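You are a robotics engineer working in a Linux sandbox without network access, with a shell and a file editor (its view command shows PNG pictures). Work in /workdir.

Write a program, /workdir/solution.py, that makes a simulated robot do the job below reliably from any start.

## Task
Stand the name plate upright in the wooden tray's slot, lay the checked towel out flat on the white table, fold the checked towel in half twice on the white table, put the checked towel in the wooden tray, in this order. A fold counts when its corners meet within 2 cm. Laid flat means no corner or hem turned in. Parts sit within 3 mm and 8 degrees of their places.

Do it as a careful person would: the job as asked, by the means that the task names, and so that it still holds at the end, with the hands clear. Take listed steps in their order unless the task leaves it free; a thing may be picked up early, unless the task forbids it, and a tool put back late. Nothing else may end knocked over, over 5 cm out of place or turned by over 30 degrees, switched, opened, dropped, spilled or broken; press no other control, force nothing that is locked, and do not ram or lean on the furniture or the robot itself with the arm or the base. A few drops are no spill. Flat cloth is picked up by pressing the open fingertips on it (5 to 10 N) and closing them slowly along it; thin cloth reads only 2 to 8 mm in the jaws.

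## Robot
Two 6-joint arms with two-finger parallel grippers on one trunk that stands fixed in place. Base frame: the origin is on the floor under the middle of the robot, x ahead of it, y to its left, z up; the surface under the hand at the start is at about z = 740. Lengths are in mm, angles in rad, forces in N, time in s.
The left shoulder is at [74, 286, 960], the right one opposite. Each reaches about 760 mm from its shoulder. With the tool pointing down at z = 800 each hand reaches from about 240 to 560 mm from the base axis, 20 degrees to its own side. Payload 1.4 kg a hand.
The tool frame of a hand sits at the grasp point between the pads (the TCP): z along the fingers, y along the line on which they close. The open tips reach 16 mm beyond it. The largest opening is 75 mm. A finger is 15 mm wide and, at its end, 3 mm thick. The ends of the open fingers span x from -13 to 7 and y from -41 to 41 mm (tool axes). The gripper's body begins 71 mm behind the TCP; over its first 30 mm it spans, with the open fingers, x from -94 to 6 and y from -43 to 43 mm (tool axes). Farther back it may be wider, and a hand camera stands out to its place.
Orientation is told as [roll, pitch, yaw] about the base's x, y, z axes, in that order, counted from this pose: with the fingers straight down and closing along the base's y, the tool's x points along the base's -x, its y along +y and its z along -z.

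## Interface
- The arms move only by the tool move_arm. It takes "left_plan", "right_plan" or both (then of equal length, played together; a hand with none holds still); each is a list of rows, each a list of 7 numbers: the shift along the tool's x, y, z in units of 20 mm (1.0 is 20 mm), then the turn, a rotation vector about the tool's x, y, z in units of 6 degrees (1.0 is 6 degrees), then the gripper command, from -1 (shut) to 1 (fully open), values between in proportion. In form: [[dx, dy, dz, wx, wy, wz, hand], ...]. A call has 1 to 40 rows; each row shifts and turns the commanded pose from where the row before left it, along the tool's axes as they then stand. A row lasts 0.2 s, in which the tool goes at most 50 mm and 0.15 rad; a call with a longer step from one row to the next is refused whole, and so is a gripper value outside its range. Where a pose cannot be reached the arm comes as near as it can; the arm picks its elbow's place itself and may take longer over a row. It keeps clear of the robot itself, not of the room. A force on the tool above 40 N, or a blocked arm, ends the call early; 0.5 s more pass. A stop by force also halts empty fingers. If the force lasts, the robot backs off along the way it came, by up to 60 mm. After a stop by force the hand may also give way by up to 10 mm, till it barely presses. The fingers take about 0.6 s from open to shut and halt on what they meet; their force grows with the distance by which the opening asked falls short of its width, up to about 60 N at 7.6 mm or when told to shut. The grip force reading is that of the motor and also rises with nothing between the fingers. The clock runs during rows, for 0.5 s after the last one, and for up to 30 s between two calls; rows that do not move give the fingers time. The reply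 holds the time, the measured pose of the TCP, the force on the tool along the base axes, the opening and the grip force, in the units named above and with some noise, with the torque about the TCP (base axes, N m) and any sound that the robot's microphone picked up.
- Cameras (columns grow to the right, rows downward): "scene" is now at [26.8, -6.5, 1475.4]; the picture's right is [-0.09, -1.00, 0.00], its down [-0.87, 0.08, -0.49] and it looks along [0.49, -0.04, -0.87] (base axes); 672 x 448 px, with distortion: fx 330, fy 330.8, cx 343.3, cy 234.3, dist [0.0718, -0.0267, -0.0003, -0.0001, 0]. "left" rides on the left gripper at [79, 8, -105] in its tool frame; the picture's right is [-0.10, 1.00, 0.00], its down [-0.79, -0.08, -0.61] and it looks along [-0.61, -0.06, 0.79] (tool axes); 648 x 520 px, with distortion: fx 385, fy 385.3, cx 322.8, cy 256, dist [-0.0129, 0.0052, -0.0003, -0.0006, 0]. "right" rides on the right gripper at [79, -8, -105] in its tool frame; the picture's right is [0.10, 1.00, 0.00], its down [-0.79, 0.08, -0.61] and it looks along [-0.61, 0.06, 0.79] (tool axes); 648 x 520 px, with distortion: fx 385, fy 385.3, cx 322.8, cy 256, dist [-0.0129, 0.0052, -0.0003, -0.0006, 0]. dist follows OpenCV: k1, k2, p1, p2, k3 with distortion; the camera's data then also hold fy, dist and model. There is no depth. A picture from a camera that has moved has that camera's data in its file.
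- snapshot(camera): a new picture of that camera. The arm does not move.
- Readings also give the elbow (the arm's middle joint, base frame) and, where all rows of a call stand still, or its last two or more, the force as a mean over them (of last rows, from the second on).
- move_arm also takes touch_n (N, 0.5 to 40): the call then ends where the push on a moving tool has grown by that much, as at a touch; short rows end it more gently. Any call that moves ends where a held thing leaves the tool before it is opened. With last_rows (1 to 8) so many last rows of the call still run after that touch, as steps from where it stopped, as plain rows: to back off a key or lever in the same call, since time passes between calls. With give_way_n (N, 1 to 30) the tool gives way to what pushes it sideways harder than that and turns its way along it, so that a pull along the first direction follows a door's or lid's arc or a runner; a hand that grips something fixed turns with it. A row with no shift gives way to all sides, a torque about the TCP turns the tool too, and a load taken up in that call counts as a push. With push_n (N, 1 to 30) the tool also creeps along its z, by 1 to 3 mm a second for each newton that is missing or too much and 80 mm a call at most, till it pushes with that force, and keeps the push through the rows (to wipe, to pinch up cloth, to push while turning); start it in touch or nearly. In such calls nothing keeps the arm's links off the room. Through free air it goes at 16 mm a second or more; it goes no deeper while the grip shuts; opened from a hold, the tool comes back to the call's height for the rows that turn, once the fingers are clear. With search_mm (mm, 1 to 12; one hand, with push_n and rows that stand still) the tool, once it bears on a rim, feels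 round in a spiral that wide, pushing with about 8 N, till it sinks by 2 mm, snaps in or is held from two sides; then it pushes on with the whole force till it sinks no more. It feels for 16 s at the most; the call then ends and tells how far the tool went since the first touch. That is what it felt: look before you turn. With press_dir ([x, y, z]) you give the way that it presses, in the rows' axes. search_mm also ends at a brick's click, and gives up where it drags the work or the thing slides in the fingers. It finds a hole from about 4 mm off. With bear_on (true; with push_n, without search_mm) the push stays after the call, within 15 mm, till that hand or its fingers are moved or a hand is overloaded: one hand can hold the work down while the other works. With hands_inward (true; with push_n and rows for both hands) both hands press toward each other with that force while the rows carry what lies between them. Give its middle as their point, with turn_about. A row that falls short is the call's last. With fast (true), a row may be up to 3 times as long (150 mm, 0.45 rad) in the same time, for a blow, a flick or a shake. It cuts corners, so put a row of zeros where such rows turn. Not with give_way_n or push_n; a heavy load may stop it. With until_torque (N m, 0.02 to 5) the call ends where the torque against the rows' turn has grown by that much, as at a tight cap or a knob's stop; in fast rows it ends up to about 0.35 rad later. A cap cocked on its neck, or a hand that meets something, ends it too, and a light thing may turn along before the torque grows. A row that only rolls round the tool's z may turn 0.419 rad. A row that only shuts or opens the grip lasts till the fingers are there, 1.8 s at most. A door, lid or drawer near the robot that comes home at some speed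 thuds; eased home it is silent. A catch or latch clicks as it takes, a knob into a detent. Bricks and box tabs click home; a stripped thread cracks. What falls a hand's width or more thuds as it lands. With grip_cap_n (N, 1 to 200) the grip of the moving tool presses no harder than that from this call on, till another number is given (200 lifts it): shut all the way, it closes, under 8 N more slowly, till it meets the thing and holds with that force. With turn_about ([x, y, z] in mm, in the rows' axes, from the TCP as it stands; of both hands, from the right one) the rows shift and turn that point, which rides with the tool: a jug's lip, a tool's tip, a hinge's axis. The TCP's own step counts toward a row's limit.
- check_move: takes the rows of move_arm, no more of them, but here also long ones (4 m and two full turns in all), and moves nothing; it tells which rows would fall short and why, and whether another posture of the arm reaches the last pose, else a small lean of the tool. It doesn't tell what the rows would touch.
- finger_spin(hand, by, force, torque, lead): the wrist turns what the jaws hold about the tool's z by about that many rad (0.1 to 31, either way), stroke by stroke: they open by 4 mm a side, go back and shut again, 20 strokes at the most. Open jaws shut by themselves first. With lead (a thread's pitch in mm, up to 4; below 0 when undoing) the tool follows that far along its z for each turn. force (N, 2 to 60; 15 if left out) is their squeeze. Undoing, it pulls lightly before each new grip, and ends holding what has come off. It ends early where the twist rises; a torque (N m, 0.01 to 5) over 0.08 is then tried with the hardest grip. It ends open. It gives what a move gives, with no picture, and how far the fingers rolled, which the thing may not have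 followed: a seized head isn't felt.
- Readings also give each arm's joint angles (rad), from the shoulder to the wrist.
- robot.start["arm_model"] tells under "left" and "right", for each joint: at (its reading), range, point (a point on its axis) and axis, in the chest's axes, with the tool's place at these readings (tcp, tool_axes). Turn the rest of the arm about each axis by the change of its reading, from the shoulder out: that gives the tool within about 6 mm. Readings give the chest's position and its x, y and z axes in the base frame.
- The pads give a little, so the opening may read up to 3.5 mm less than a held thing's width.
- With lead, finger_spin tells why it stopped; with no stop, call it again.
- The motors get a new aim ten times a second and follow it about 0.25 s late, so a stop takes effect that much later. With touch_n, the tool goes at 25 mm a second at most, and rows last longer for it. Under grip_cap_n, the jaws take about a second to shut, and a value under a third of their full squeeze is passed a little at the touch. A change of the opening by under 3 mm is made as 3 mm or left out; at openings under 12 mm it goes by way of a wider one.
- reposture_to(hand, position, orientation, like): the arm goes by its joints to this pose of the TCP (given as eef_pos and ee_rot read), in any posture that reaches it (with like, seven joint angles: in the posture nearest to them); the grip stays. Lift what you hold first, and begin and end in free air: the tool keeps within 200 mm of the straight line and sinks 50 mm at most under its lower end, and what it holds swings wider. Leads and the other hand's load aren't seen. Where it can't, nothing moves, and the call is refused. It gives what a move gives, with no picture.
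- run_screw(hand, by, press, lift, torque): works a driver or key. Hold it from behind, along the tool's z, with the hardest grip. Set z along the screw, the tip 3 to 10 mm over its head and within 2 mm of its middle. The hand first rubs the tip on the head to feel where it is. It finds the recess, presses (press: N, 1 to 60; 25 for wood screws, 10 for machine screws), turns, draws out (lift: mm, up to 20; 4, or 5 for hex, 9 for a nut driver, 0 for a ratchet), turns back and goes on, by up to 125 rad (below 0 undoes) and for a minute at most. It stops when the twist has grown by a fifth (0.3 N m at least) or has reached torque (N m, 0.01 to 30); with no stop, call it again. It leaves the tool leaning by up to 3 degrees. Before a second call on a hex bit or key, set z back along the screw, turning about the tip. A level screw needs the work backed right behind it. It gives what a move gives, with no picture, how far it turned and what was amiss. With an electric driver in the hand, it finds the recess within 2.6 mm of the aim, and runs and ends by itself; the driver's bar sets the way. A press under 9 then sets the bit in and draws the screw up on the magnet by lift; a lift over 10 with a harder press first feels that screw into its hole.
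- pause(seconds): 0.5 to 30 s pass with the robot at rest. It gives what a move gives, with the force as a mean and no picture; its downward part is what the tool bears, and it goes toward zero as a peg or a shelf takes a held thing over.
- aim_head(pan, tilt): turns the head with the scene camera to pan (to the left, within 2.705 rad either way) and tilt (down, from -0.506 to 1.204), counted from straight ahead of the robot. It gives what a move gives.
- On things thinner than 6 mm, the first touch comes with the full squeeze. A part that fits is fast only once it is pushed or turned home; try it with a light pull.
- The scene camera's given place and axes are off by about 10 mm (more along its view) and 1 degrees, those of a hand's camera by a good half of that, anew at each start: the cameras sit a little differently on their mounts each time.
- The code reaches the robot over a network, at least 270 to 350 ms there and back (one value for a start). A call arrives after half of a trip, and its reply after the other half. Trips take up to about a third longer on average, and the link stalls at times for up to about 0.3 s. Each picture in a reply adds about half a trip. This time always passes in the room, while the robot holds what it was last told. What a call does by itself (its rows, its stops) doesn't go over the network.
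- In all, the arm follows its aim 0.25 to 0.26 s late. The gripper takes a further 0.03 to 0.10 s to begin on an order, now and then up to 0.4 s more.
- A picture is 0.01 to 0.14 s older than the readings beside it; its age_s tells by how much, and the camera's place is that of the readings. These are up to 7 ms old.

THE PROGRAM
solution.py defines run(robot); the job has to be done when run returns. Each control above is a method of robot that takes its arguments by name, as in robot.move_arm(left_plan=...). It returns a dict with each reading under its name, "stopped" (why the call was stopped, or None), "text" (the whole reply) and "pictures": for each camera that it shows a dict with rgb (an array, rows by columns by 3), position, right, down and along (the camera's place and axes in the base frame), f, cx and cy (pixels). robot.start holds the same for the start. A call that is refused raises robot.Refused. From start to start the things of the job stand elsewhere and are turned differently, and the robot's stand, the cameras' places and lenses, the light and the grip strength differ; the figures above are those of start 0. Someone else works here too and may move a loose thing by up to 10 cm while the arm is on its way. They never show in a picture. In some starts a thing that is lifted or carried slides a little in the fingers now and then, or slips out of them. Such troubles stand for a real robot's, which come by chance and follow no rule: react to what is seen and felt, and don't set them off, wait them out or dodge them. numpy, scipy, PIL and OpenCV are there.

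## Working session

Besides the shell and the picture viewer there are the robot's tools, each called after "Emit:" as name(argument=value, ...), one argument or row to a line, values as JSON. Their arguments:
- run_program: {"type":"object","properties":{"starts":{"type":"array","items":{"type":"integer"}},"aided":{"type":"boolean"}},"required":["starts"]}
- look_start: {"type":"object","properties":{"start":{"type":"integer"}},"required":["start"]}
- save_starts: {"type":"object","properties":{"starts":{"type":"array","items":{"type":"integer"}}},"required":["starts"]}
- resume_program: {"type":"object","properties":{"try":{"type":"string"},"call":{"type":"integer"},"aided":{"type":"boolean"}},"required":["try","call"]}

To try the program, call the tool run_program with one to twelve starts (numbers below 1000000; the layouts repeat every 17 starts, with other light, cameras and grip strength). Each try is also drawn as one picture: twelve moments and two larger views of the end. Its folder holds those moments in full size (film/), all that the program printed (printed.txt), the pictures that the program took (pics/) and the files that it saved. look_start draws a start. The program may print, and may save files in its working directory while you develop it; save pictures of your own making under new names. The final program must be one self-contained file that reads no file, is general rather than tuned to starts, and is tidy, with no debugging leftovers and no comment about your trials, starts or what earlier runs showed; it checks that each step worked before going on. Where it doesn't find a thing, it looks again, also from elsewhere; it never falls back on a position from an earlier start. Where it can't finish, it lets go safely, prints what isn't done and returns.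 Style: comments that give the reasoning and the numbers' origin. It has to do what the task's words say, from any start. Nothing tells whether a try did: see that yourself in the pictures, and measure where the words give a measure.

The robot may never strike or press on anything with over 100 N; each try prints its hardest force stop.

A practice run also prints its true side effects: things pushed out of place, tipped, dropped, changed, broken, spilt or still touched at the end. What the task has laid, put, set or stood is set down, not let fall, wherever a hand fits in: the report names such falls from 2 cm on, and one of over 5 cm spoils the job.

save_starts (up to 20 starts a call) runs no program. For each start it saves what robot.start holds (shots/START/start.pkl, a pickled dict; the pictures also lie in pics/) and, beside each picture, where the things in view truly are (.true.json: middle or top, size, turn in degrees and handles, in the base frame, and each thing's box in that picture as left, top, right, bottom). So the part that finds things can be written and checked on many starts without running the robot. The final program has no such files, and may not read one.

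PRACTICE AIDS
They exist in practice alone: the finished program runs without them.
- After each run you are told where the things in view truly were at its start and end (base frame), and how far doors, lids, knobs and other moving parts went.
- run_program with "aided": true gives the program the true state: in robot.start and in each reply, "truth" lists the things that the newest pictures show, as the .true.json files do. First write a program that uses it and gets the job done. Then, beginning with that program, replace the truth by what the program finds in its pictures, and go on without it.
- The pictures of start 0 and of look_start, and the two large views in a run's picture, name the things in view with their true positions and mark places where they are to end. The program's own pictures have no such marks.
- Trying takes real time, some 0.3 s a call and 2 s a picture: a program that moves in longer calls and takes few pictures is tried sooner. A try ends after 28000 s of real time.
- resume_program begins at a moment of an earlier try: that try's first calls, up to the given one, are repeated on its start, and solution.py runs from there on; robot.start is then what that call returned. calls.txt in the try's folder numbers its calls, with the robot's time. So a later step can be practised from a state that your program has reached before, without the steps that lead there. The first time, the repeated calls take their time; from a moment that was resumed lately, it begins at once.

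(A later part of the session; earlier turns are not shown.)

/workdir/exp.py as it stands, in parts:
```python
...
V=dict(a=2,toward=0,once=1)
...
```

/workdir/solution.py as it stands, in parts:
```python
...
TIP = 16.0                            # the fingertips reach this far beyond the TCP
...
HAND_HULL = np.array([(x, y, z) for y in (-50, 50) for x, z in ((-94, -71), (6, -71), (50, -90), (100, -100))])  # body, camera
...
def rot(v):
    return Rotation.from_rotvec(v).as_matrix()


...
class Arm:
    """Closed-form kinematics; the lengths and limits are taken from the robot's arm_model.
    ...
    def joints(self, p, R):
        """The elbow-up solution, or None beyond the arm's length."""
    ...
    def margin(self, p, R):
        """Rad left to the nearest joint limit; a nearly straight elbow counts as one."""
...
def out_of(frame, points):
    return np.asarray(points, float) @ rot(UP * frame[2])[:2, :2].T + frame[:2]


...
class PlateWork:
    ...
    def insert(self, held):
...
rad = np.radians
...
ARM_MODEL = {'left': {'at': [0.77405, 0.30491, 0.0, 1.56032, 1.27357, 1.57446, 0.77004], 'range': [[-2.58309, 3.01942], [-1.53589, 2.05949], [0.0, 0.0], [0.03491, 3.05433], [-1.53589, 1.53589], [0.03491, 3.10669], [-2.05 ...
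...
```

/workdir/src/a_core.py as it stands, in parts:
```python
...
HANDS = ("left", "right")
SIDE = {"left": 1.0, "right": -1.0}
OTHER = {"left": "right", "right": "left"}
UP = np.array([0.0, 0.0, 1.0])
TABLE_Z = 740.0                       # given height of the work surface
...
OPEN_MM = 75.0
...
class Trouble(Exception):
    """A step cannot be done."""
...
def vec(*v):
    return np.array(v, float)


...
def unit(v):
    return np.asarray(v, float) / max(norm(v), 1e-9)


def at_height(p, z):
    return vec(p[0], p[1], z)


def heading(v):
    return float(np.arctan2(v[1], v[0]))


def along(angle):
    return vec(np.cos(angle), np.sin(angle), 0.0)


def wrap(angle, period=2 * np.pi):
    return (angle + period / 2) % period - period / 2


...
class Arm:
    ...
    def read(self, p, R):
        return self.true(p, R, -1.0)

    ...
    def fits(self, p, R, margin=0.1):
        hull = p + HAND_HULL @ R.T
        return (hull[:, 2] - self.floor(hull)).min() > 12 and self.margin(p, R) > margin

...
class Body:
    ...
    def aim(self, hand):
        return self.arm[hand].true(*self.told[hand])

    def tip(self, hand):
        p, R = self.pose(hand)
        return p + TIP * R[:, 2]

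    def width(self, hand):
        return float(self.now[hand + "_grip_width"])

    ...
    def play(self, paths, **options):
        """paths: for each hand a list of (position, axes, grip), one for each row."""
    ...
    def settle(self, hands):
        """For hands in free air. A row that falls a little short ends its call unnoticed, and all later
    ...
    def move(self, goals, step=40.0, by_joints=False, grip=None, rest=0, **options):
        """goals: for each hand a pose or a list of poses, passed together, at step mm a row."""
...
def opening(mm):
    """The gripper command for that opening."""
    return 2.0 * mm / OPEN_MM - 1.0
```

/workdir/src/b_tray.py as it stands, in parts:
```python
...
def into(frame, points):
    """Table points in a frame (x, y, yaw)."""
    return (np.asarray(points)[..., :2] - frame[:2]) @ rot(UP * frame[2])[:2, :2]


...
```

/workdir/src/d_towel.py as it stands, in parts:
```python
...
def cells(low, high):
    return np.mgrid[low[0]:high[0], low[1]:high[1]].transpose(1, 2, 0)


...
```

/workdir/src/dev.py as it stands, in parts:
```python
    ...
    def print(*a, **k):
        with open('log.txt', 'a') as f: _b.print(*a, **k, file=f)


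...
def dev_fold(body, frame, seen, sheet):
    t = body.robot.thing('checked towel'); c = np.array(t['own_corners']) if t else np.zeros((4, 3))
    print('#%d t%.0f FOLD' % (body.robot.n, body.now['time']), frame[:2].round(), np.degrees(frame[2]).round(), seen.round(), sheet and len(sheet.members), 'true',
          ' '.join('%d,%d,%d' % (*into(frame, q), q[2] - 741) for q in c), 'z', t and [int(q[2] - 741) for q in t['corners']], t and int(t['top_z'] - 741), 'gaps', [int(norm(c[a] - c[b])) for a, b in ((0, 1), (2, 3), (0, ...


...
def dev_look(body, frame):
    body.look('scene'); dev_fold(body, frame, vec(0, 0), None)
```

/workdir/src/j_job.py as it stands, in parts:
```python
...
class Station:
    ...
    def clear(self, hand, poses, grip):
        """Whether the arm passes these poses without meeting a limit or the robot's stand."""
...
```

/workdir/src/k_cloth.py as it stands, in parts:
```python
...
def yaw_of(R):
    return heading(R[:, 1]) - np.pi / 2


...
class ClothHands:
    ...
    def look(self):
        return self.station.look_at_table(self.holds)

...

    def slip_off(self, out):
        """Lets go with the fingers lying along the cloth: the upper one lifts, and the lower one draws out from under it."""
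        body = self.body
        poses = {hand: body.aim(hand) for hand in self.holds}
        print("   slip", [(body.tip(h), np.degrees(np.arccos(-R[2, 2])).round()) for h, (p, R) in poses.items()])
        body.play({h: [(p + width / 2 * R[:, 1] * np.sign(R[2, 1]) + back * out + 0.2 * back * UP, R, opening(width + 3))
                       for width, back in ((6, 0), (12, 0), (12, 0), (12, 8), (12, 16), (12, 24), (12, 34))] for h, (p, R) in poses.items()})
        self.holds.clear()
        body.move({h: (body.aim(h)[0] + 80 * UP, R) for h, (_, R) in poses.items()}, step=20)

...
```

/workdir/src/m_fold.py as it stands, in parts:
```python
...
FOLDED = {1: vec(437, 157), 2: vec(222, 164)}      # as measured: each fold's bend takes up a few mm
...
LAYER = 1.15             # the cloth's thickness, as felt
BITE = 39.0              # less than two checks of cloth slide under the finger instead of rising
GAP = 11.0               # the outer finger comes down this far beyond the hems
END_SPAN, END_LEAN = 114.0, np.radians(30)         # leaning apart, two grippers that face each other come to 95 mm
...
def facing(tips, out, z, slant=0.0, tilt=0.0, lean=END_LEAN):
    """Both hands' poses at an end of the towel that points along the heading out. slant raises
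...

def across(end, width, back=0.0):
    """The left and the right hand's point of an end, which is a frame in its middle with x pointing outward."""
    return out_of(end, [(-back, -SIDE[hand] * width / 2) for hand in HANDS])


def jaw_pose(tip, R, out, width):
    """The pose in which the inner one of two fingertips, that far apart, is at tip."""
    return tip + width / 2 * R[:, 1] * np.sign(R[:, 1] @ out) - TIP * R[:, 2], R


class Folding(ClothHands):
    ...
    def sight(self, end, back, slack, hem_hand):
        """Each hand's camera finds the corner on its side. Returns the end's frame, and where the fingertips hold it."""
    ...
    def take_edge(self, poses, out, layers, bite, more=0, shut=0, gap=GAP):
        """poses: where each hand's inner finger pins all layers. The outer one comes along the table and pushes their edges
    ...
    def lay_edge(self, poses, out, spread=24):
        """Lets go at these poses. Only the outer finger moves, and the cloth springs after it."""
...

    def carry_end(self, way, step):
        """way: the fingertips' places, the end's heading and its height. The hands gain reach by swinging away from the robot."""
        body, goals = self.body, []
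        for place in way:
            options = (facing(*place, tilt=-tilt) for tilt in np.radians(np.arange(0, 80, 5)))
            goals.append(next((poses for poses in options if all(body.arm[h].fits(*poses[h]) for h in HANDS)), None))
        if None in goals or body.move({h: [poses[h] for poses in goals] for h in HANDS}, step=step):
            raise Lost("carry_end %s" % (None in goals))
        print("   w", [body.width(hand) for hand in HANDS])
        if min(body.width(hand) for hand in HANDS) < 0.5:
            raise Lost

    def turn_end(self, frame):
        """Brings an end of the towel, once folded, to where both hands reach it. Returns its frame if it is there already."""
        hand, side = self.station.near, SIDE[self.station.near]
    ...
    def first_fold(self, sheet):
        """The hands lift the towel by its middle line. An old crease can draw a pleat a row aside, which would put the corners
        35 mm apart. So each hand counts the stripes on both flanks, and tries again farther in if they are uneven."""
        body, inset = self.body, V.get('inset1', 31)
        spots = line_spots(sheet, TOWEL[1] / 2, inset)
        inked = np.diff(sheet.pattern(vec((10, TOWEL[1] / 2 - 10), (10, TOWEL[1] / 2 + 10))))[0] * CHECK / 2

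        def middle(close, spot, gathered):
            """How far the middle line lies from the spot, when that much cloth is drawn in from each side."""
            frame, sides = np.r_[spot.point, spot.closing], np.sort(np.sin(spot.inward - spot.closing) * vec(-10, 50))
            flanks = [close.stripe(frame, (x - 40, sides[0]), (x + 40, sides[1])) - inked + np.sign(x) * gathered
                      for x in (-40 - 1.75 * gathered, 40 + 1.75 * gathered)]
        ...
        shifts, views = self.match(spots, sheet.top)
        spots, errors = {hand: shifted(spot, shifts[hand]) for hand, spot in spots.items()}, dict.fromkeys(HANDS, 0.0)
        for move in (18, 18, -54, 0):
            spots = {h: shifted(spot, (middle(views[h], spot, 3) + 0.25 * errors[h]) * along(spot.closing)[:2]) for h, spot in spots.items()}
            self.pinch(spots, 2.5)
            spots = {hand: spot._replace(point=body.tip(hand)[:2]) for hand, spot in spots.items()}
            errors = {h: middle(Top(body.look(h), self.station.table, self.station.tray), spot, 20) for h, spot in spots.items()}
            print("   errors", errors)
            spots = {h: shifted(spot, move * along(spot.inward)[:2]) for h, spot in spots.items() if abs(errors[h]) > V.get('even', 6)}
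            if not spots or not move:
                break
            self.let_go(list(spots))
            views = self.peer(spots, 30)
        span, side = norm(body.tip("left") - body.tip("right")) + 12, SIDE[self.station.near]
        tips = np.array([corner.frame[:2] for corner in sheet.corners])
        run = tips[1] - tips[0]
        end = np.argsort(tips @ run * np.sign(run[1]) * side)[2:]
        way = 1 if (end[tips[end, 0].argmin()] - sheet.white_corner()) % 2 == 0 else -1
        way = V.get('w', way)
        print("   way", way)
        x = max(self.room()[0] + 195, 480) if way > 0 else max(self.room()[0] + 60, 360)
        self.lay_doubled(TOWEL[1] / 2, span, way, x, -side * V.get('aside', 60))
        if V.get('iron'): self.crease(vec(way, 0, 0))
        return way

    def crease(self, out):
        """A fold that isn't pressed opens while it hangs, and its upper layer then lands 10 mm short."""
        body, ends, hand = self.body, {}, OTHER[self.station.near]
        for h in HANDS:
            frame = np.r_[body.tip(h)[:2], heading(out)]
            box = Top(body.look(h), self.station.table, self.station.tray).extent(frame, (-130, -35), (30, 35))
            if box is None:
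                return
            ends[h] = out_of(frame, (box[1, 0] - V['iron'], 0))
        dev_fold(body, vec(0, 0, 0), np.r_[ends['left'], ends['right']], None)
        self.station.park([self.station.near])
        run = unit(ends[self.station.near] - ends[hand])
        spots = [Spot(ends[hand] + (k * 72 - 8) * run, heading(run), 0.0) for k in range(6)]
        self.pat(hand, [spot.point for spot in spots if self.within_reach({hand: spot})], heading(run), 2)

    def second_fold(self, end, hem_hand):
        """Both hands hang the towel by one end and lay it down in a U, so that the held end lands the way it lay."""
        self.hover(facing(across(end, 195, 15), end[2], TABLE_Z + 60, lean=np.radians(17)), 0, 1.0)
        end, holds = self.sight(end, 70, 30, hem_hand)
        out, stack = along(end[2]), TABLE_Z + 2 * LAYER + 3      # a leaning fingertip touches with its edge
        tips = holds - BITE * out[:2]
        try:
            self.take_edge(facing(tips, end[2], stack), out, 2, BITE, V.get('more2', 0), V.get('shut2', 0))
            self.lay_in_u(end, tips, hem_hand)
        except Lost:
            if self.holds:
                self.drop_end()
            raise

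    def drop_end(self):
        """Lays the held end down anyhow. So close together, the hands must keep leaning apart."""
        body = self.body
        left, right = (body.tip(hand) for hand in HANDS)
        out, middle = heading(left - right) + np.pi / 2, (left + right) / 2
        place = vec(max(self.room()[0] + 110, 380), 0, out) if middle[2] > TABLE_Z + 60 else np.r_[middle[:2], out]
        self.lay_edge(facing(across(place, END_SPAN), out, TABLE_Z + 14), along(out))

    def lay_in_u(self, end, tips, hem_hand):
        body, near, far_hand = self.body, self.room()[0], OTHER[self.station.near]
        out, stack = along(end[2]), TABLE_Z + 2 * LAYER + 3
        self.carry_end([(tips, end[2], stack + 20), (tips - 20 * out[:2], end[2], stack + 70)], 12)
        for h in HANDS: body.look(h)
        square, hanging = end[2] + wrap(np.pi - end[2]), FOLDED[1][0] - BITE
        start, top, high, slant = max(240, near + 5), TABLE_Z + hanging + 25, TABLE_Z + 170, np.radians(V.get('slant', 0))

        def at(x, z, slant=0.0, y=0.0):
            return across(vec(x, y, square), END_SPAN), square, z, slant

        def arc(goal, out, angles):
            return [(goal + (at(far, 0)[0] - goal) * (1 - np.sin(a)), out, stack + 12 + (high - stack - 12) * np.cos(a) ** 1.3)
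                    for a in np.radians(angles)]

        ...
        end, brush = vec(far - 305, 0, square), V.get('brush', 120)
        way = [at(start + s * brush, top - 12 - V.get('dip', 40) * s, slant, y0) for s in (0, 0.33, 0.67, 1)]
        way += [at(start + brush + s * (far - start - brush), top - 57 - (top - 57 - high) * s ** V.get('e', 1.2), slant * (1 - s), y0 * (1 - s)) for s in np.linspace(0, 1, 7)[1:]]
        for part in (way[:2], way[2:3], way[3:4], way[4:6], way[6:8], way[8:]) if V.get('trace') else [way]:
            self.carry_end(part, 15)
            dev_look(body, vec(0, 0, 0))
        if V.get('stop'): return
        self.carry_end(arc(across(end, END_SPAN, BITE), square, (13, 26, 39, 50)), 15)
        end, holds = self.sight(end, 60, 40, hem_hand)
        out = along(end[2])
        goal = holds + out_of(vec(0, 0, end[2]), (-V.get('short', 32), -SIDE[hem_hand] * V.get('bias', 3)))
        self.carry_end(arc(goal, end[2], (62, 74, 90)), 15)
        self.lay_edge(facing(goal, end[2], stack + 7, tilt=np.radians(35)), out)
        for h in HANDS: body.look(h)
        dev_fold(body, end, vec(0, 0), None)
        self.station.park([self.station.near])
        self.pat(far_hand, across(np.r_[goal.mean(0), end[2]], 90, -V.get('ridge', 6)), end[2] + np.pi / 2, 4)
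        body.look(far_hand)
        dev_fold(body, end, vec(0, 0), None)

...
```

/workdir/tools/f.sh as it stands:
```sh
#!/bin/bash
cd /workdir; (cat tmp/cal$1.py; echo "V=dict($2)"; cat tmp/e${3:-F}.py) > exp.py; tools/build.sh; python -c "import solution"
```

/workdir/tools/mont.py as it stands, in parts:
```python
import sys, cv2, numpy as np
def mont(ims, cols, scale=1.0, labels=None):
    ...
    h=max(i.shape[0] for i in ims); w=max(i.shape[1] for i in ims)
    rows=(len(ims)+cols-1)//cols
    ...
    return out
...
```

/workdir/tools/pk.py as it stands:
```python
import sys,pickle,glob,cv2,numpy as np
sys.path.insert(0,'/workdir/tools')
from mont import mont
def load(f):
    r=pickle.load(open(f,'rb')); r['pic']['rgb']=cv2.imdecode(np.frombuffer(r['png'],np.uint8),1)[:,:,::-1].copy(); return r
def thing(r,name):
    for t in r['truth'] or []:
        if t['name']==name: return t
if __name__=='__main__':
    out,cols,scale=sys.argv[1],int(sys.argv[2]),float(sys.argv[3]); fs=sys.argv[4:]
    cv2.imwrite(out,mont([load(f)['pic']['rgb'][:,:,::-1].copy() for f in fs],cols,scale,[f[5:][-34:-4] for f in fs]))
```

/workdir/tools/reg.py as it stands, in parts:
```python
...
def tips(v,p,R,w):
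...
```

```bash
cd /workdir; sed -n 168,173p runs/131_start5/calls.txt; cp -r src old/src_135
python - <<'EOF'
import re
s=open('src/m_fold.py').read()
a=s.index("        out, stack = along(end[2]), TABLE_Z + 2 * LAYER + 3      # a leaning")
b=s.index("    def drop_end")
s=s[:a]+'''        tips = holds - BITE * along(end[2])[:2]
        try:
            self.take_end(end, tips, hem_hand)
            if V.get('stop') == 1: raise Trouble('stop')
            self.lay_in_u(end, tips, hem_hand)
        except Lost:
            if self.holds:
                self.drop_end()
            raise

    def take_end(self, end, tips, hand):
        """Two layers that are pushed up into a tent shift by 12 mm, unless a fold joins them. So only the hand at the closed side
        does that. It lifts the end, and the other one slips a finger under it and takes the open side by its faces."""
        body, helper, out = self.body, OTHER[hand], along(end[2])
        hold, tent = tips[::int(SIDE[hand])]
        entry = tent + V.get('entry2', 58) * unit(hold - tent)

        def lying(point, z, tilt, width):
            return jaw_pose(at_height(point, z), facing(tips, end[2], z, tilt=-np.radians(tilt))[hand][1], -out, width)

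        flat, steep = V.get('flat', 60), V.get('steep', 48)
        body.move({hand: lying(hold + 75 * out[:2], TABLE_Z + 45, flat, OPEN_MM)}, by_joints=True)
        body.settle([hand])
        p, R = facing(tips, end[2], TABLE_Z + 2 * LAYER + 3)[helper]      # a leaning fingertip touches with its edge
        self.take_edge({helper: (p, R)}, out, 2, BITE)
        body.move({helper: (p + V.get('lift2', 65) * UP - V.get('in2', 14) * out, R),
                   hand: lying(entry + 65 * out[:2], TABLE_Z + 8, flat, OPEN_MM)}, step=10)
        if V.get('see'): body.look(hand); body.look(helper); dev_fold(body, end, vec(0, 0), None)
        print(body.move({hand: [lying(entry + back * out[:2], TABLE_Z + 4, flat, OPEN_MM) for back in (45, 0)]}, step=10), into(end, body.tip(hand)), body.tip(hand)[2])
        if V.get('see'): body.look(hand); body.look(helper); dev_fold(body, end, vec(0, 0), None)
        print(body.move({helper: (p + V.get('low2', 12) * UP, R), hand: lying(hold, TABLE_Z + 4, flat, OPEN_MM)}, step=8, rest=1), into(end, body.tip(hand)), body.tip(hand)[2], body.now[hand + '_wrist_force'])
        if V.get('see'): body.look(hand); body.look(helper); dev_fold(body, end, vec(0, 0), None)
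        body.play({hand: [(*lying(hold, TABLE_Z + 5, steep + (flat - steep) * width / OPEN_MM, width + 3), opening(width)) for width in np.r_[66:0:-9, 0, 0, 0]]})
        self.holds[hand] = heading(-out) - yaw_of(facing(tips, end[2], 0)[hand][1])
        print(into(end, body.tip(hand)), body.tip(hand)[2], body.width(hand))
        if V.get('see'): body.look(hand); body.look(helper); dev_fold(body, end, vec(0, 0), None)

'''+s[b:]
s=s.replace('''        self.lay_edge(facing(goal, end[2], stack + 7, tilt=np.radians(35)), out)
''','''        helper = OTHER[hem_hand]
        body.move({helper: facing(goal, end[2], stack + 9)[helper], hem_hand: facing(goal, end[2], stack + 7, tilt=-np.radians(48))[hem_hand]}, step=10, rest=1)
        if V.get('see'): body.look(hem_hand); dev_fold(body, end, into(end, body.tip(hem_hand)), None)
        self.slip_off(out, [hem_hand])
        if V.get('see'): body.look(helper); dev_fold(body, end, vec(0, 0), None)
        self.lay_edge({helper: facing(goal, end[2], stack + 7, tilt=np.radians(35))[helper]}, out)
''')
s=s.replace("self.carry_end(arc(goal, end[2], (62, 74, 90)), 15)","self.carry_end(arc(goal, end[2], (62, 74)), 15)")
s=s.replace("inset = self.body, V.get('inset1', 31)","inset = self.body, V.get('inset1', 66)").replace("V.get('even', 6)","V.get('even', 99)").replace("V.get('w', way)","V.get('w', -1)")
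s=s.replace("if V.get('iron'): self.crease","if V.get('iron', 11): self.crease").replace("V['iron']","V.get('iron', 11)").replace("V.get('short', 32)","V.get('short', 37)")
s=s.replace("self.carry_end([(tips, end[2], stack + 20), (tips - 20 * out[:2], end[2], stack + 70)], 12)","""body.move({h: (body.aim(h)[0] + 25 * UP, body.aim(h)[1]) for h in HANDS}, step=10)
        self.carry_end([(tips - 25 * out[:2], end[2], stack + 90)], 12)""")
open('src/m_fold.py','w').write(s)
s=open('src/k_cloth.py').read()
s=s.replace("def slip_off(self, out):","def slip_off(self, out, hands=HANDS):").replace("""        poses = {hand: body.aim(hand) for hand in self.holds}
        print("   slip",""","""        poses = {hand: body.aim(hand) for hand in hands}
        print("   slip",""").replace("""(12, 24), (12, 34))] for h, (p, R) in poses.items()})
        self.holds.clear()""","""(12, 24), (12, 34), (12, 46))] for h, (p, R) in poses.items()})
        self.holds = {h: hold for h, hold in self.holds.items() if h not in hands}""")
open('src/k_cloth.py','w').write(s)
EOF
tools/f.sh 57_5 "a=1,toward=-140,way=-1,once=1,z=2,see=1"
```

```text
168 388.4 s move_arm
169 393.1 s move_arm
170 393.4 s snapshot
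171 399.4 s move_arm
172 399.8 s snapshot
173 400.4 s snapshot
```

Emit:
resume_program(
  try="131_start5",
  call=169,
  aided=true,
)

```text
start 5: the program ran to its end; ended at 443 s after 29 calls; force stops 0; side effects: none; picture: runs/136_start5/film.png
truly, at the start (base frame, mm): name plate middle [238.0, -357.0, 768.0], turned -58.0 degrees; checked towel middle [447.0, 238.0, 759.0], its own corners [[408.0, 245.0, 741.0], [339.0, 164.0, 770.0], [445.0, 144.0, 741.0], [608.0, 287.0, 741.0]], 30% lying open; white table top [480.0, -55.0, 740.0], turned -90.0 degrees; linen tray top [470.0, -420.0, 746.0], turned -90.0 degrees; wooden tray middle [461.0, -420.0, 755.0], turned -90.0 degrees
truly, at the end (base frame, mm): name plate middle [238.0, -357.0, 768.0], turned -58.0 degrees; checked towel middle [506.0, 150.0, 744.0], its own corners [[365.0, 6.0, 742.0], [361.0, 10.0, 741.0], [718.0, 234.0, 741.0], [714.0, 229.0, 745.0]], 47% lying open; wooden tray middle [461.0, -420.0, 755.0], turned -90.0 degrees
{'a': 1, 'toward': -140, 'way': -1, 'once': 1, 'z': 2, 'see': 1} #2 t394 FOLD [519. 155.] -142.0 [436. 157.] 44 true 222,72,2 223,71,1 -215,67,0 -209,68,3 z [6, 6, 2, 0] 9 gaps [1, 7, 431, 438, 437, 432]
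   end [ 2.7 -2.5] [ -1.1 159.1] [ 3.9 -2.8] [292.9  82.6] [392.8 -41.3]
   end [ 0.2 -0. ] [ -0.9 159.1] [ 3.4 -3.1] [292.7  82.4] [392.7 -41.3]
#5 t401 FOLD [343.  21.] -141.0 [ -1. 159.] None true 1,74,2 2,74,1 -435,74,0 -429,76,3 z [6, 6, 2, 0] 9 gaps [1, 7, 431, 438, 437, 432]
   miss [-3.4  2.2 -0. ]
   miss [ 1.2 -1.2 -0. ]
#12 edge [('l', 9.0, array([ 2.1, -4.5, -1.5]))]
#15 t419 FOLD [343.  21.] -141.0 [0. 0.] None true -2,20,0 -5,12,0 -430,75,0 -423,77,3 z [6, 68, 0, 0] 83 gaps [8, 7, 424, 429, 430, 422]
False [-56.8  -6.3] 784.3090575947247
#18 t423 FOLD [343.  21.] -141.0 [0. 0.] None true -9,14,0 -9,6,0 -430,75,0 -423,77,3 z [6, 68, 0, 0] 83 gaps [7, 7, 418, 426, 425, 420]
False [-56.1  49.8] 779.1899677602498 [0.1, 0.4, -0.7]
#21 t426 FOLD [343.  21.] -141.0 [0. 0.] None true -12,55,0 4,38,1 -430,75,0 -423,76,3 z [6, 19, 1, 0] 34 gaps [24, 7, 412, 436, 418, 430]
[-38.4  49.8] 749.5619337348783 0.0
#24 t431 FOLD [343.  21.] -141.0 [0. 0.] None true -12,56,0 4,40,1 -430,75,0 -423,76,3 z [6, 19, 1, 0] 34 gaps [23, 7, 411, 435, 418, 429]
   w [8.6, 0.0]
   laid [array([-0.4,  2.3, -0.8]), array([-3.8,  5.2,  4.6])]
Lost second_fold:2153 lay_in_u:2198 carry_end:2079
```

```bash
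cd /workdir; ls runs/136_start5/*.pkl; python tools/pk.py tmp/a.png 4 0.62 runs/136_start5/s01[3-9]*.pkl runs/136_start5/s02[0-4]*.pkl
```

```text
runs/136_start5/cal.pkl
runs/136_start5/s002_scene.pkl
runs/136_start5/s004_left.pkl
runs/136_start5/s005_right.pkl
runs/136_start5/s014_right.pkl
runs/136_start5/s015_left.pkl
runs/136_start5/s017_right.pkl
runs/136_start5/s018_left.pkl
runs/136_start5/s020_right.pkl
runs/136_start5/s021_left.pkl
runs/136_start5/s023_right.pkl
runs/136_start5/s024_left.pkl
```

View /workdir/tmp/a.png

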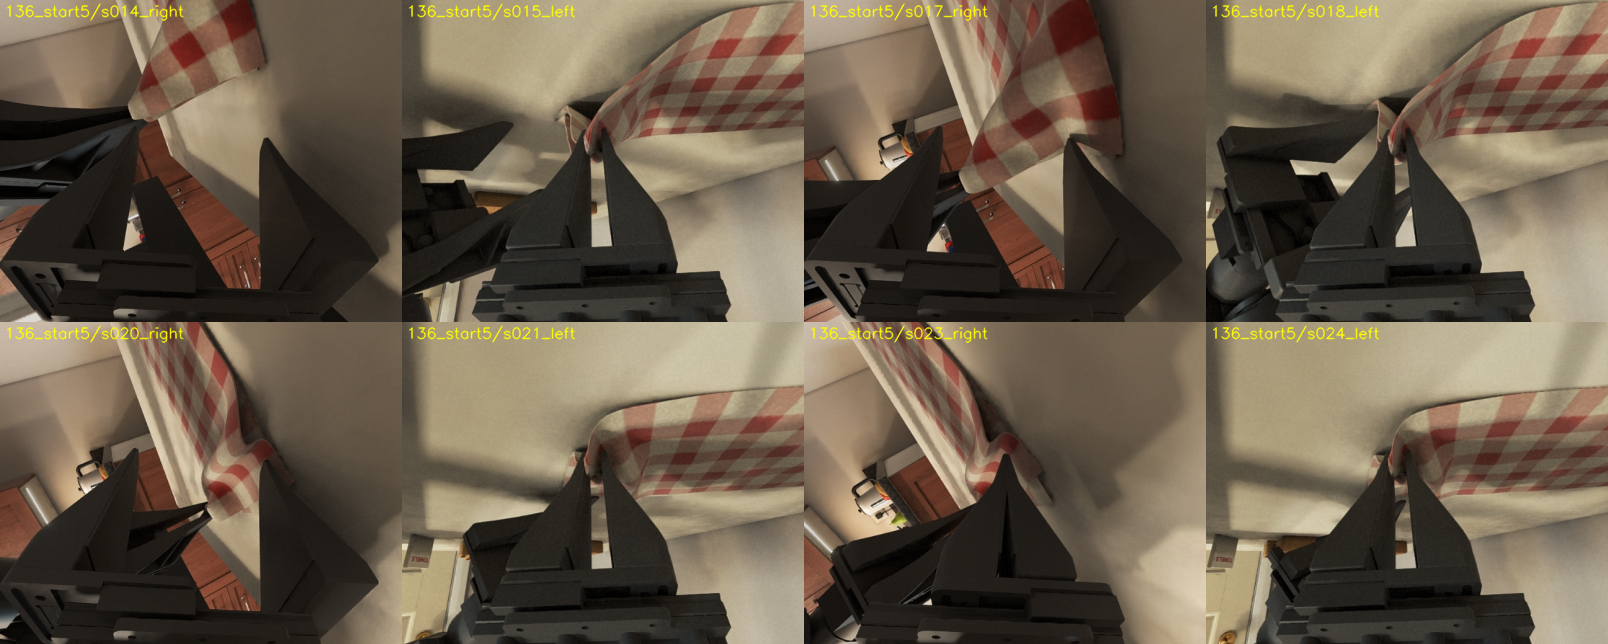

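```bash
cd /workdir
cat > tmp/r1.py <<'EOF'
import sys; sys.path.insert(0,'/workdir')
from solution import *
arm={h:Arm(ARM_MODEL[h],vec(0,0,960)) for h in HANDS}
def side_on(hand,out,psi,lam,dip):
    o,a=along(out),along(out+SIDE[hand]*np.pi/2)
    z,x=a*np.sin(psi)-o*np.cos(psi),o*np.sin(psi)+a*np.cos(psi)
    return rot(lam*np.cross(o,UP))@rot(dip*np.cross(UP,z))@np.c_[x,np.cross(z,x),z]
A=arm['right']
def m(tip,R):
    p=tip-TIP*R[:,2]; hull=p+HAND_HULL@R.T; q=A.joints(p,R)
    return '%5.2f h%3.0f %s'%(A.margin(p,R),hull[:,2].min()-740,None if q is None else np.degrees(q).round().astype(int))
for psi in (50,65,80):
    print('psi',psi)
    for end in (vec(340,25,rad(-144)),vec(360,25,rad(-144)),vec(350,0,np.pi),vec(380,0,np.pi)):
        for dip in (35,42):
            print('  lie',end[:2],dip,m(at_height(out_of(end,(-39,52)),744),side_on('right',end[2],rad(psi),0,rad(dip))))
    for x,z in ((430,950),(400,1163),(240,1163),(290,1163),(360,1110),(500,1040),(600,960),(655,910),(560,890),(450,840)):
        print('  ',x,z,' | '.join(m(vec(x,-57,z),side_on('right',np.pi,rad(psi),rad(l),rad(d))) for l,d in ((90,0),(90,-20),(55,0),(55,-20))))
EOF
python tmp/r1.py
```

```text
psi 50
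  lie [340.  25.] 35  0.71 h 13 [ 22  52 108 -13 -47  41]
  lie [340.  25.] 42  0.82 h 25 [ 24  50 106  -3 -41  38]
  lie [360.  25.] 35  0.70 h 13 [ 21  54 103  -8 -48  39]
  lie [360.  25.] 42  0.81 h 25 [ 23  53 100   1 -42  37]
  lie [350.   0.] 35  0.48 h 13 [ 22  45 144 -60 -23  73]
  lie [350.   0.] 42  0.60 h 25 [ 23  39 141 -45 -20  71]
  lie [380.   0.] 35  0.59 h 13 [ 20  46 137 -54 -25  71]
  lie [380.   0.] 42  0.72 h 25 [ 21  41 134 -39 -21  69]
   430 950  0.18 h194 [ 11  24 102  41 -49 108] | -0.19 h180 [ 15   9 128   2 -37 129] |  0.24 h168 [ 13  12 128  -5 -41 104] | -0.04 h141 [ 17  14 148 -51 -30 121]
   400 1163  0.02 h407 [ 12  18  61  87 -48 109] | -0.21 h393 [ 17  -5  92  51 -36 130] |  0.22 h381 [ 14  -4  94  44 -41 106] | -0.06 h354 [ 19 -18 121   7 -29 121]
   240 1163 -0.09 h407 [ 23 -19  98  76 -45 123] | -0.48 h393 [ 35 -36 113  54 -23 145] |  0.01 h381 [ 30 -37 116  48 -29 118] | -0.21 h354 [ 44 -52 135  24  -4 130]
   290 1163  0.02 h407 [ 18  -8  90  78 -47 117] | -0.36 h393 [ 26 -27 108  52 -29 139] |  0.10 h381 [ 22 -27 111  45 -35 112] | -0.14 h354 [ 32 -42 133  17 -16 126]
   360 1110  0.12 h354 [ 14   4  90  70 -48 111] | -0.26 h340 [ 19 -15 113  39 -34 133] |  0.18 h328 [ 17 -14 115  32 -39 107] | -0.08 h301 [ 22 -27 138  -2 -25 123]
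   500 1040  0.23 h284 [ 10  38  60  71 -49 105] | -0.14 h270 [ 12  16  97  28 -39 126] |  0.28 h258 [ 11  18  97  21 -43 102] | -0.02 h231 [ 14  10 123 -23 -34 119]
   600 960 -1.00 h204 None | -0.10 h190 [ 10  42  76  25 -41 124] |  0.31 h178 [  9  44  75  19 -45 100] |  0.00 h151 [ 11  38 103 -29 -36 118]
   655 910 -1.00 h154 None | -0.08 h140 [  9  59  55  29 -41 122] |  0.33 h128 [  8  63  52  24 -45  99] |  0.01 h101 [  9  54  85 -28 -37 117]
   560 890  0.26 h134 [  9  59  57  55 -49 103] | -0.11 h120 [ 11  40  97   5 -40 124] |  0.30 h108 [  9  43  95  -1 -44 101] | -0.01 h 81 [ 12  43 116 -48 -35 118]
   450 840  0.20 h 84 [ 11  40 105  22 -49 107] | -0.17 h 70 [ 14  31 131 -22 -38 128] |  0.25 h 58 [ 12  34 129 -28 -42 104] | -0.04 h 31 [ 16  46 142 -77 -31 120]
psi 65
  lie [340.  25.] 35  0.60 h 13 [ 22  59  89  17 -54  19]
  lie [340.  25.] 42  0.73 h 25 [ 24  57  88  21 -46  19]
  lie [360.  25.] 35  0.60 h 13 [ 21  62  81  22 -54  17]
  lie [360.  25.] 42  0.72 h 25 [ 23  61  80  26 -47  17]
  lie [350.   0.] 35  0.71 h 13 [ 17  45 135 -43 -37  58]
  lie [350.   0.] 42  0.76 h 25 [ 19  41 132 -30 -32  55]
  lie [380.   0.] 35  0.84 h 13 [ 16  47 127 -37 -38  56]
  lie [380.   0.] 42  0.89 h 25 [ 17  44 124 -24 -33  54]
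   430 950  0.13 h162 [  9  27 110  24 -63 111] | -0.40 h152 [ 13  15 137 -25 -49 141] |  0.22 h142 [ 10  22 126 -16 -59 105] | -0.22 h119 [ 13  29 144 -73 -46 131]
   400 1163  0.10 h375 [ 10  11  81  68 -63 112] | -0.42 h365 [ 14 -10 109  27 -48 142] |  0.20 h355 [ 11  -1 101  31 -58 106] | -0.23 h332 [ 14 -13 128 -15 -44 131]
   240 1163 -0.17 h375 [ 18 -26 115  57 -59 128] | -0.63 h365 [ 30 -45 129  34 -34 154] |  0.03 h355 [ 20 -37 126  33 -50 116] | -0.29 h332 [ 32 -53 146   5 -27 135]
   290 1163 -0.06 h375 [ 14 -14 107  59 -61 121] | -0.54 h365 [ 22 -34 125  31 -41 149] |  0.10 h355 [ 16 -25 120  31 -54 112] | -0.26 h332 [ 23 -40 143  -4 -35 133]
   360 1110  0.05 h322 [ 11   1 105  52 -63 115] | -0.46 h312 [ 16 -19 128  16 -46 144] |  0.17 h302 [ 12  -9 121  18 -57 108] | -0.24 h279 [ 17 -19 145 -26 -42 132]
   500 1040  0.18 h252 [  8  35  75  54 -64 108] | -0.36 h242 [ 10  16 110   3 -51 139] |  0.26 h232 [  8  24  98  11 -60 103] | -0.21 h209 [ 11  20 124 -43 -48 130]
   600 960 -1.00 h172 None | -0.32 h162 [  8  43  87   1 -53 137] |  0.30 h152 [  7  53  69  14 -61 101] | -0.20 h129 [  8  48  98 -45 -50 129]
   655 910 -1.00 h122 None | -0.31 h112 [  7  60  66   5 -53 136] |  0.09 h102 [  6  75  36  25 -61 100] | -0.20 h 79 [  8  65  77 -40 -51 129]
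   560 890  0.22 h102 [  7  61  64  41 -64 106] | -0.34 h 92 [  9  45 103 -18 -52 137] |  0.28 h 82 [  7  52  89  -6 -60 102] | -0.20 h 59 [  9  55 109 -62 -49 130]
   450 840  0.14 h 52 [  9  46 108   8 -64 110] | -0.39 h 42 [ 12  42 133 -47 -50 140] |  0.23 h 32 [  9  45 122 -35 -59 105] | -0.22 h  9 [ 12  59 133 -91 -46 131]
psi 80
  lie [340.  25.] 35  0.53 h 13 [ 23  72  61  52 -55  -5]
  lie [340.  25.] 42  0.57 h 25 [ 25  68  64  50 -48  -2]
  lie [360.  25.] 35  0.30 h 13 [ 22  78  48  60 -55  -7]
  lie [360.  25.] 42  0.37 h 25 [ 24  74  52  57 -48  -3]
  lie [350.   0.] 35  0.70 h 13 [ 15  47 122 -20 -48  39]
  lie [350.   0.] 42  0.81 h 25 [ 17  44 119 -10 -41  37]
  lie [380.   0.] 35  0.69 h 13 [ 14  50 113 -13 -48  38]
  lie [380.   0.] 42  0.80 h 25 [ 16  48 111  -4 -42  36]
   430 950 -0.23 h133 [  9  32 120 -13 -77 131] | -0.77 h129 [ 12  29 142 -64 -56 162] |  0.05 h118 [  8  34 123 -37 -74 115] | -0.55 h 99 [ 12  46 136 -99 -56 149]
   400 1163 -0.27 h346 [  9   5 103  30 -76 133] | -0.78 h342 [ 14 -12 126  -8 -55 163] |  0.03 h331 [  9   4 108   8 -73 116] | -0.54 h312 [ 13  -3 134 -47 -55 149]
   240 1163 -0.57 h346 [ 17 -34 135  19 -70 151] | -0.88 h342 [ 30 -51 146   8 -40 169] | -0.13 h331 [ 17 -34 138   7 -66 126] | -0.51 h312 [ 26 -47 158 -26 -42 147]
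   290 1163 -0.46 h346 [ 14 -21 127  21 -73 144] | -0.84 h342 [ 22 -38 142   0 -47 166] | -0.07 h331 [ 13 -21 130   5 -69 122] | -0.52 h312 [ 20 -31 153 -37 -48 148]
   360 1110 -0.33 h293 [ 11  -2 123  13 -76 137] | -0.80 h289 [ 16 -17 143 -20 -53 164] | -0.01 h278 [ 10  -2 127  -7 -72 118] | -0.54 h259 [ 15  -4 149 -62 -53 149]
   500 1040 -0.14 h223 [  7  33  92  19 -78 126] | -0.75 h219 [ 10  21 121 -34 -58 161] |  0.09 h208 [  7  33  98  -7 -75 113] | -0.55 h189 [ 10  34 120 -71 -58 150]
   600 960 -0.05 h143 [  6  65  52  33 -78 121] | -0.73 h139 [  8  49  95 -35 -60 160] |  0.14 h128 [  6  62  62   1 -76 110] | -0.56 h109 [  8  62  88 -67 -60 150]
   655 910 -1.00 h 93 None | -0.72 h 89 [  7  66  73 -29 -61 159] | -1.00 h 78 None | -0.57 h 59 [  7  80  60 -58 -61 150]
   560 890 -0.08 h 73 [  6  63  75  10 -78 123] | -0.73 h 69 [  9  55 106 -52 -60 160] |  0.12 h 58 [  6  62  81 -19 -75 111] | -0.56 h 39 [  8  69  96 -82 -60 150]
   450 840 -0.20 h 23 [  8  55 113 -26 -77 129] | -0.76 h 19 [ 12  58 131 -82 -57 162] |  0.06 h  8 [  8  57 114 -51 -74 114] | -0.55 h-11 [  11   73  119 -109  -57  149]
```

```bash
cd /workdir; python - <<'EOF'
s=open('src/m_fold.py').read()
s=s.replace('''def across(end''','''def side_on(hand, out, lift, dip, skew=np.radians(60)):
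    """The axes of a hand that holds a corner of that end by its faces, from the side. Its fingers lie skew to the towel's length;
    lift raises the end from lying to hanging, and dip points the fingers at the cloth's underside."""
    o, inward = along(out), along(out + SIDE[hand] * np.pi / 2)
    z, x = inward * np.sin(skew) - o * np.cos(skew), o * np.sin(skew) + inward * np.cos(skew)
    return rot(lift * np.cross(o, UP)) @ rot(dip * np.cross(UP, z)) @ np.c_[x, np.cross(z, x), z]


def across(end''')
a=s.index("    def take_end(self, end, tips, hand):"); b=s.index("    def drop_end")
s=s[:a]+'''    def take_end(self, end, tips, hand):
        """Two layers that are pushed up into a tent shift by 12 mm, unless a fold joins them. So only the hand at the closed side
        does that. Before, it bows the end just enough for the other one to slip a finger under the open side."""
        body, helper, out = self.body, OTHER[hand], along(end[2])
        hold, tent = tips[::int(SIDE[hand])]
        inward, stack = unit(tent - hold), TABLE_Z + 2 * LAYER + 3      # a leaning fingertip touches with its edge

        def lying(point, z, skew, dip, width):
            return jaw_pose(at_height(point, z), side_on(hand, end[2], 0, np.radians(dip), np.radians(skew)), -UP, width)

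        def lying(point, z, skew, dip, width):
            return jaw_pose(at_height(point, z), side_on(hand, end[2], 0, np.radians(dip), np.radians(skew)), UP, width)

        skew, wide, dip, arch = V.get('skew', 75), V.get('wide', 40), V.get('dip2', 33), V.get('arch', 60)
        mouth = hold + V.get('ex', 5) * out[:2]
        body.move({hand: lying(mouth - 70 * inward, TABLE_Z + 45, skew, dip, wide)}, by_joints=True, grip=opening(wide))
        body.settle([hand])
        body.move({hand: lying(mouth - 50 * inward, TABLE_Z + 10, skew, dip, wide)}, step=12)
        pin = hold + V.get('u', 72) * inward - (arch - BITE) * out[:2]
        p, R = facing(np.array([pin, pin]), end[2], stack)[helper]
        self.take_edge({helper: (p, R)}, out, 2, arch, shut=arch - V.get('push', 15))
        self.holds.clear()
        if V.get('see'): body.look(hand); body.look(helper); dev_fold(body, end, into(end, body.tip(hand)), None)
        print(body.move({hand: [lying(mouth - back * inward, TABLE_Z + V.get('ez', 4), skew, dip, wide) for back in (40, 0)]}, step=8, rest=1), into(end, body.tip(hand)), body.tip(hand)[2], body.now[hand + '_wrist_force'])
        if V.get('see'): body.look(hand); body.look(helper); dev_fold(body, end, vec(0, 0), None)
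        body.play({helper: [(*jaw_pose(p + TIP * R[:, 2] + up * UP, R, out, 71), opening(71)) for up in (-8, -4, 0, 10, 25)]})
        body.move({helper: jaw_pose(at_height(tent, stack + 25), R, out, BITE + GAP), hand: lying(hold, TABLE_Z + 5, 60, dip, wide)}, step=10)
        if V.get('see'): body.look(hand); body.look(helper); dev_fold(body, end, vec(0, 0), None)
        body.play({hand: [(*lying(hold, TABLE_Z + 6, 60, 38 + (dip - 38) * width / wide, width + 3), opening(width)) for width in np.r_[wide - 8:0:-8, 0, 0, 0]]})
        self.holds[hand] = 0.0
        print(into(end, body.tip(hand)), body.tip(hand)[2], body.width(hand))
        if V.get('see'): body.look(hand); body.look(helper); dev_fold(body, end, vec(0, 0), None)
        self.take_edge({helper: facing(tips, end[2], stack)[helper]}, out, 2, BITE)
        if V.get('see'): body.look(hand); body.look(helper); dev_fold(body, end, vec(0, 0), None)

'''+s[b:]
a=s.index("        def lying(point, z, skew, dip, width):"); b=s.index("        def lying(point, z, skew, dip, width):",a+10)
s=s[:a]+s[b:]
a=s.index("    def carry_end("); b=s.index("        if None in goals")
s=s[:a]+'''    def carry_end(self, way, step):
        """way: the fingertips' places, the end's heading, its height and its slope in degrees. The hands
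        gain reach by swinging away from the robot."""
        body, hand, goals = self.body, self.hem_hand, []
        grid = np.radians(cells((0, -2), (20, 9)).reshape(-1, 2) * 5)
        for tips, out, z, slope in way:
            tip = at_height(tips[HANDS.index(hand)], z)
            wish = np.radians((slope, max(38 - slope, 0)))
            axes = (side_on(hand, out, *angles) for angles in grid[np.argsort(((grid - wish) ** 2).sum(1))])
            options = {hand: ((tip - TIP * R[:, 2], R) for R in axes),
                       OTHER[hand]: (facing(tips, out, z, tilt=-tilt)[OTHER[hand]] for tilt in np.radians(np.arange(0, 80, 5)))}
            poses = {h: next((pose for pose in options[h] if body.arm[h].fits(*pose, 0.12)), None) for h in HANDS}
            goals.append(poses if all(poses.values()) else None)
'''+s[b:]
s=s.replace("        tips = holds - BITE * along(end[2])[:2]\n","        tips, self.hem_hand = holds - BITE * along(end[2])[:2], hem_hand\n")
a=s.index("        body.move({h: (body.aim(h)[0] + 25 * UP"); b=s.index("        end, holds = self.sight(end, 60, 40, hem_hand)")
s=s[:a]+'''        self.carry_end([(tips - 2 * out[:2], end[2], stack + 22, 8), (tips - 25 * out[:2], end[2], stack + 80, 40)], 12)
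        for h in HANDS: body.look(h)
        square, hanging = end[2] + wrap(np.pi - end[2]), FOLDED[1][0] - BITE
        start, top, high, hung = max(240, near + 5), TABLE_Z + hanging + 25, TABLE_Z + 170, V.get('hung', 78)

        def at(x, z, slope=hung):
            return across(vec(x, 0, square), END_SPAN), square, z, slope

        def arc(goal, out, angles):
            return [(goal + (at(far, 0)[0] - goal) * (1 - np.sin(a)), out, stack + 12 + (high - stack - 12) * np.cos(a) ** 1.3, 65 * np.cos(a) ** 0.7)
                    for a in np.radians(angles)]

        self.carry_end([at(430, 950, 65), at(400, top)], 20)
        self.carry_end([at(start, top)], 20)
        dev_look(body, vec(0, 0, 0))
        # The hands outrun what they pay out, so the lower half is dragged straight by about 50 mm.
        far = V.get('far', 655)
        end, brush = vec(far - 305, 0, square), V.get('brush', 120)
        way = [at(start + s * brush, top - 12 - V.get('dip', 40) * s) for s in (0, 0.33, 0.67, 1)]
        way += [at(start + brush + s * (far - start - brush), top - 57 - (top - 57 - high) * s ** V.get('e', 1.2)) for s in np.linspace(0, 1, 7)[1:]]
        for part in (way[:2], way[2:3], way[3:4], way[4:6], way[6:8], way[8:]) if V.get('trace') else [way]:
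            self.carry_end(part, 15)
            dev_look(body, vec(0, 0, 0))
        if V.get('stop'): return
        self.carry_end(arc(across(end, END_SPAN, BITE), square, (13, 26, 39, 50)), 15)
'''+s[b:]
s=s.replace("hem_hand: facing(goal, end[2], stack + 7, tilt=-np.radians(48))[hem_hand]}","hem_hand: jaw_pose(at_height(goal[HANDS.index(hem_hand)], stack + 5), side_on(hem_hand, end[2], 0, np.radians(38)), UP, 4)}")
s=s.replace("self.slip_off(out, [hem_hand])","self.slip_off(-unit(body.aim(hem_hand)[1][:, 2] * (1, 1, 0)), [hem_hand])")
open('src/m_fold.py','w').write(s)
EOF
tools/f.sh 57_5 "a=1,toward=-140,way=-1,once=1,z=2,see=1"
```

```text
(no output)
```

Emit:
resume_program(
  try="131_start5",
  call=169,
  aided=true,
)

```text
start 5: the program ran to its end; ended at 504 s after 61 calls; force stops 0; side effects: none; picture: runs/137_start5/film.png
truly, at the start (base frame, mm): name plate middle [238.0, -357.0, 768.0], turned -58.0 degrees; checked towel middle [447.0, 238.0, 759.0], its own corners [[408.0, 245.0, 741.0], [339.0, 164.0, 770.0], [445.0, 144.0, 741.0], [608.0, 287.0, 741.0]], 30% lying open; white table top [480.0, -55.0, 740.0], turned -90.0 degrees; linen tray top [470.0, -420.0, 746.0], turned -90.0 degrees; wooden tray middle [461.0, -420.0, 755.0], turned -90.0 degrees
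truly, at the end (base frame, mm): name plate middle [238.0, -357.0, 768.0], turned -58.0 degrees; checked towel middle [453.0, -29.0, 744.0], its own corners [[350.0, -109.0, 746.0], [350.0, -96.0, 744.0], [347.0, -105.0, 743.0], [358.0, -109.0, 741.0]], 26% lying open; white table top [480.0, -55.0, 740.0], turned -90.0 degrees; linen tray top [470.0, -420.0, 746.0], turned -90.0 degrees; wooden tray middle [461.0, -420.0, 755.0], turned -90.0 degrees
[343.  21.] -142.0 [ -2. 159.] None true 1,74,2 2,73,1 -435,72,0 -429,74,3 z [6, 6, 2, 0] 9 gaps [1, 7, 431, 438, 437, 432]
   miss [-1.6  1.7  0. ]
#13 edge [('l', 44.1, array([-19.2, -15.5,  -1.4]))]
#15 t417 FOLD [343.  21.] -142.0 [-39.  91.] None true 5,74,1 5,72,0 -431,71,0 -425,74,4 z [6, 9, 1, 0] 17 gaps [1, 7, 430, 436, 436, 430]
False [-37.6  42.7] 762.3926077753055 [1.2, 0.1, -0.8]
#18 t421 FOLD [343.  21.] -142.0 [0. 0.] None true 3,61,8 2,57,2 -431,71,0 -425,74,4 z [6, 9, 8, 0] 21 gaps [7, 7, 428, 434, 434, 428]
#22 t426 FOLD [343.  21.] -142.0 [0. 0.] None true -6,54,4 -9,50,0 -431,71,0 -425,74,2 z [5, 4, 19, 0] 24 gaps [6, 7, 419, 422, 425, 416]
[-39.6  47.3] 755.0939892226608 3.1
#25 t429 FOLD [343.  21.] -142.0 [0. 0.] None true -3,49,15 -6,40,6 -431,71,0 -425,74,3 z [6, 7, 28, 0] 28 gaps [13, 7, 423, 426, 429, 420]
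   miss [-2.5  1.5 -0. ]
#31 edge [('l', 3.5, array([-2. , -2.7, -1.4]))]
#33 t440 FOLD [343.  21.] -142.0 [0. 0.] None true -2,45,18 -6,40,6 -430,71,0 -424,74,4 z [5, 15, 31, 0] 31 gaps [13, 7, 423, 425, 429, 419]
   w [3.1, 3.1]
   w [3.1, 3.1]
   w [3.1, 3.1]
#39 t453 FOLD [0. 0.] 0.0 [0. 0.] None true 216,-63,445 215,-47,443 199,-112,27 231,-121,32 z [430, 27, 32, 371] 455 gaps [16, 33, 417, 421, 421, 417]
   w [3.1, 3.1]
#41 t462 FOLD [0. 0.] 0.0 [0. 0.] None true 614,-55,184 616,-39,183 349,-104,3 360,-108,0 z [151, 0, 3, 120] 195 gaps [16, 12, 318, 328, 324, 322]
   w [3.1, 3.1]
   end [ 0.3 26.7] [-11.3 156.1] [0.  3.7] [342.4  51.1] [ 358.8 -104.5]
   end [-3.3  0.2] [-16.5 156.1] [-1.6  1.8] [343.  51.] [ 364.8 -104.5]
#44 t466 FOLD [354. -27.] -178.0 [-17. 156.] None true -59,35,116 -62,19,116 7,77,3 -3,81,0 z [0, 0, 3, 10] 128 gaps [16, 12, 137, 144, 138, 144]
   w [3.1, 3.1]
#47 t472 FOLD [354. -27.] -178.0 [-40.  51.] None true -5,60,17 -7,46,10 7,77,3 -3,81,0 z [13, 0, 3, 12] 33 gaps [15, 12, 27, 34, 25, 36]
   slip [(array([395.6, -76.6, 756.7]), np.float64(52.0))]
#50 t476 FOLD [354. -27.] -178.0 [0. 0.] None true 7,76,6 1,57,4 8,77,2 -2,81,0 z [13, 0, 2, 11] 30 gaps [19, 11, 12, 20, 4, 24]
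   laid [array([ 2.4, -0.8,  2.8])]
#55 t484 FOLD [354. -27.] -178.0 [0. 0.] None true 6,74,7 1,57,4 8,77,2 -2,81,0 z [12, 0, 2, 11] 27 gaps [17, 11, 13, 20, 6, 24]
#59 t498 FOLD [354. -27.] -178.0 [0. 0.] None true 6,82,5 6,69,3 9,77,2 -1,82,0 z [12, 0, 5, 11] 25 gaps [13, 11, 9, 9, 5, 15]
#61 t503 FOLD [459. -27.] 183.0 [220. 165.] 19 true 113,75,5 112,62,3 116,71,2 105,76,0 z [12, 0, 5, 11] 25 gaps [13, 11, 9, 9, 5, 15]
```

```bash
cd /workdir; python tools/pk.py tmp/a.png 4 0.62 runs/137_start5/s01[3-9]*.pkl runs/137_start5/s02*.pkl runs/137_start5/s03[0-7]*.pkl
```

```text
(no output)
```

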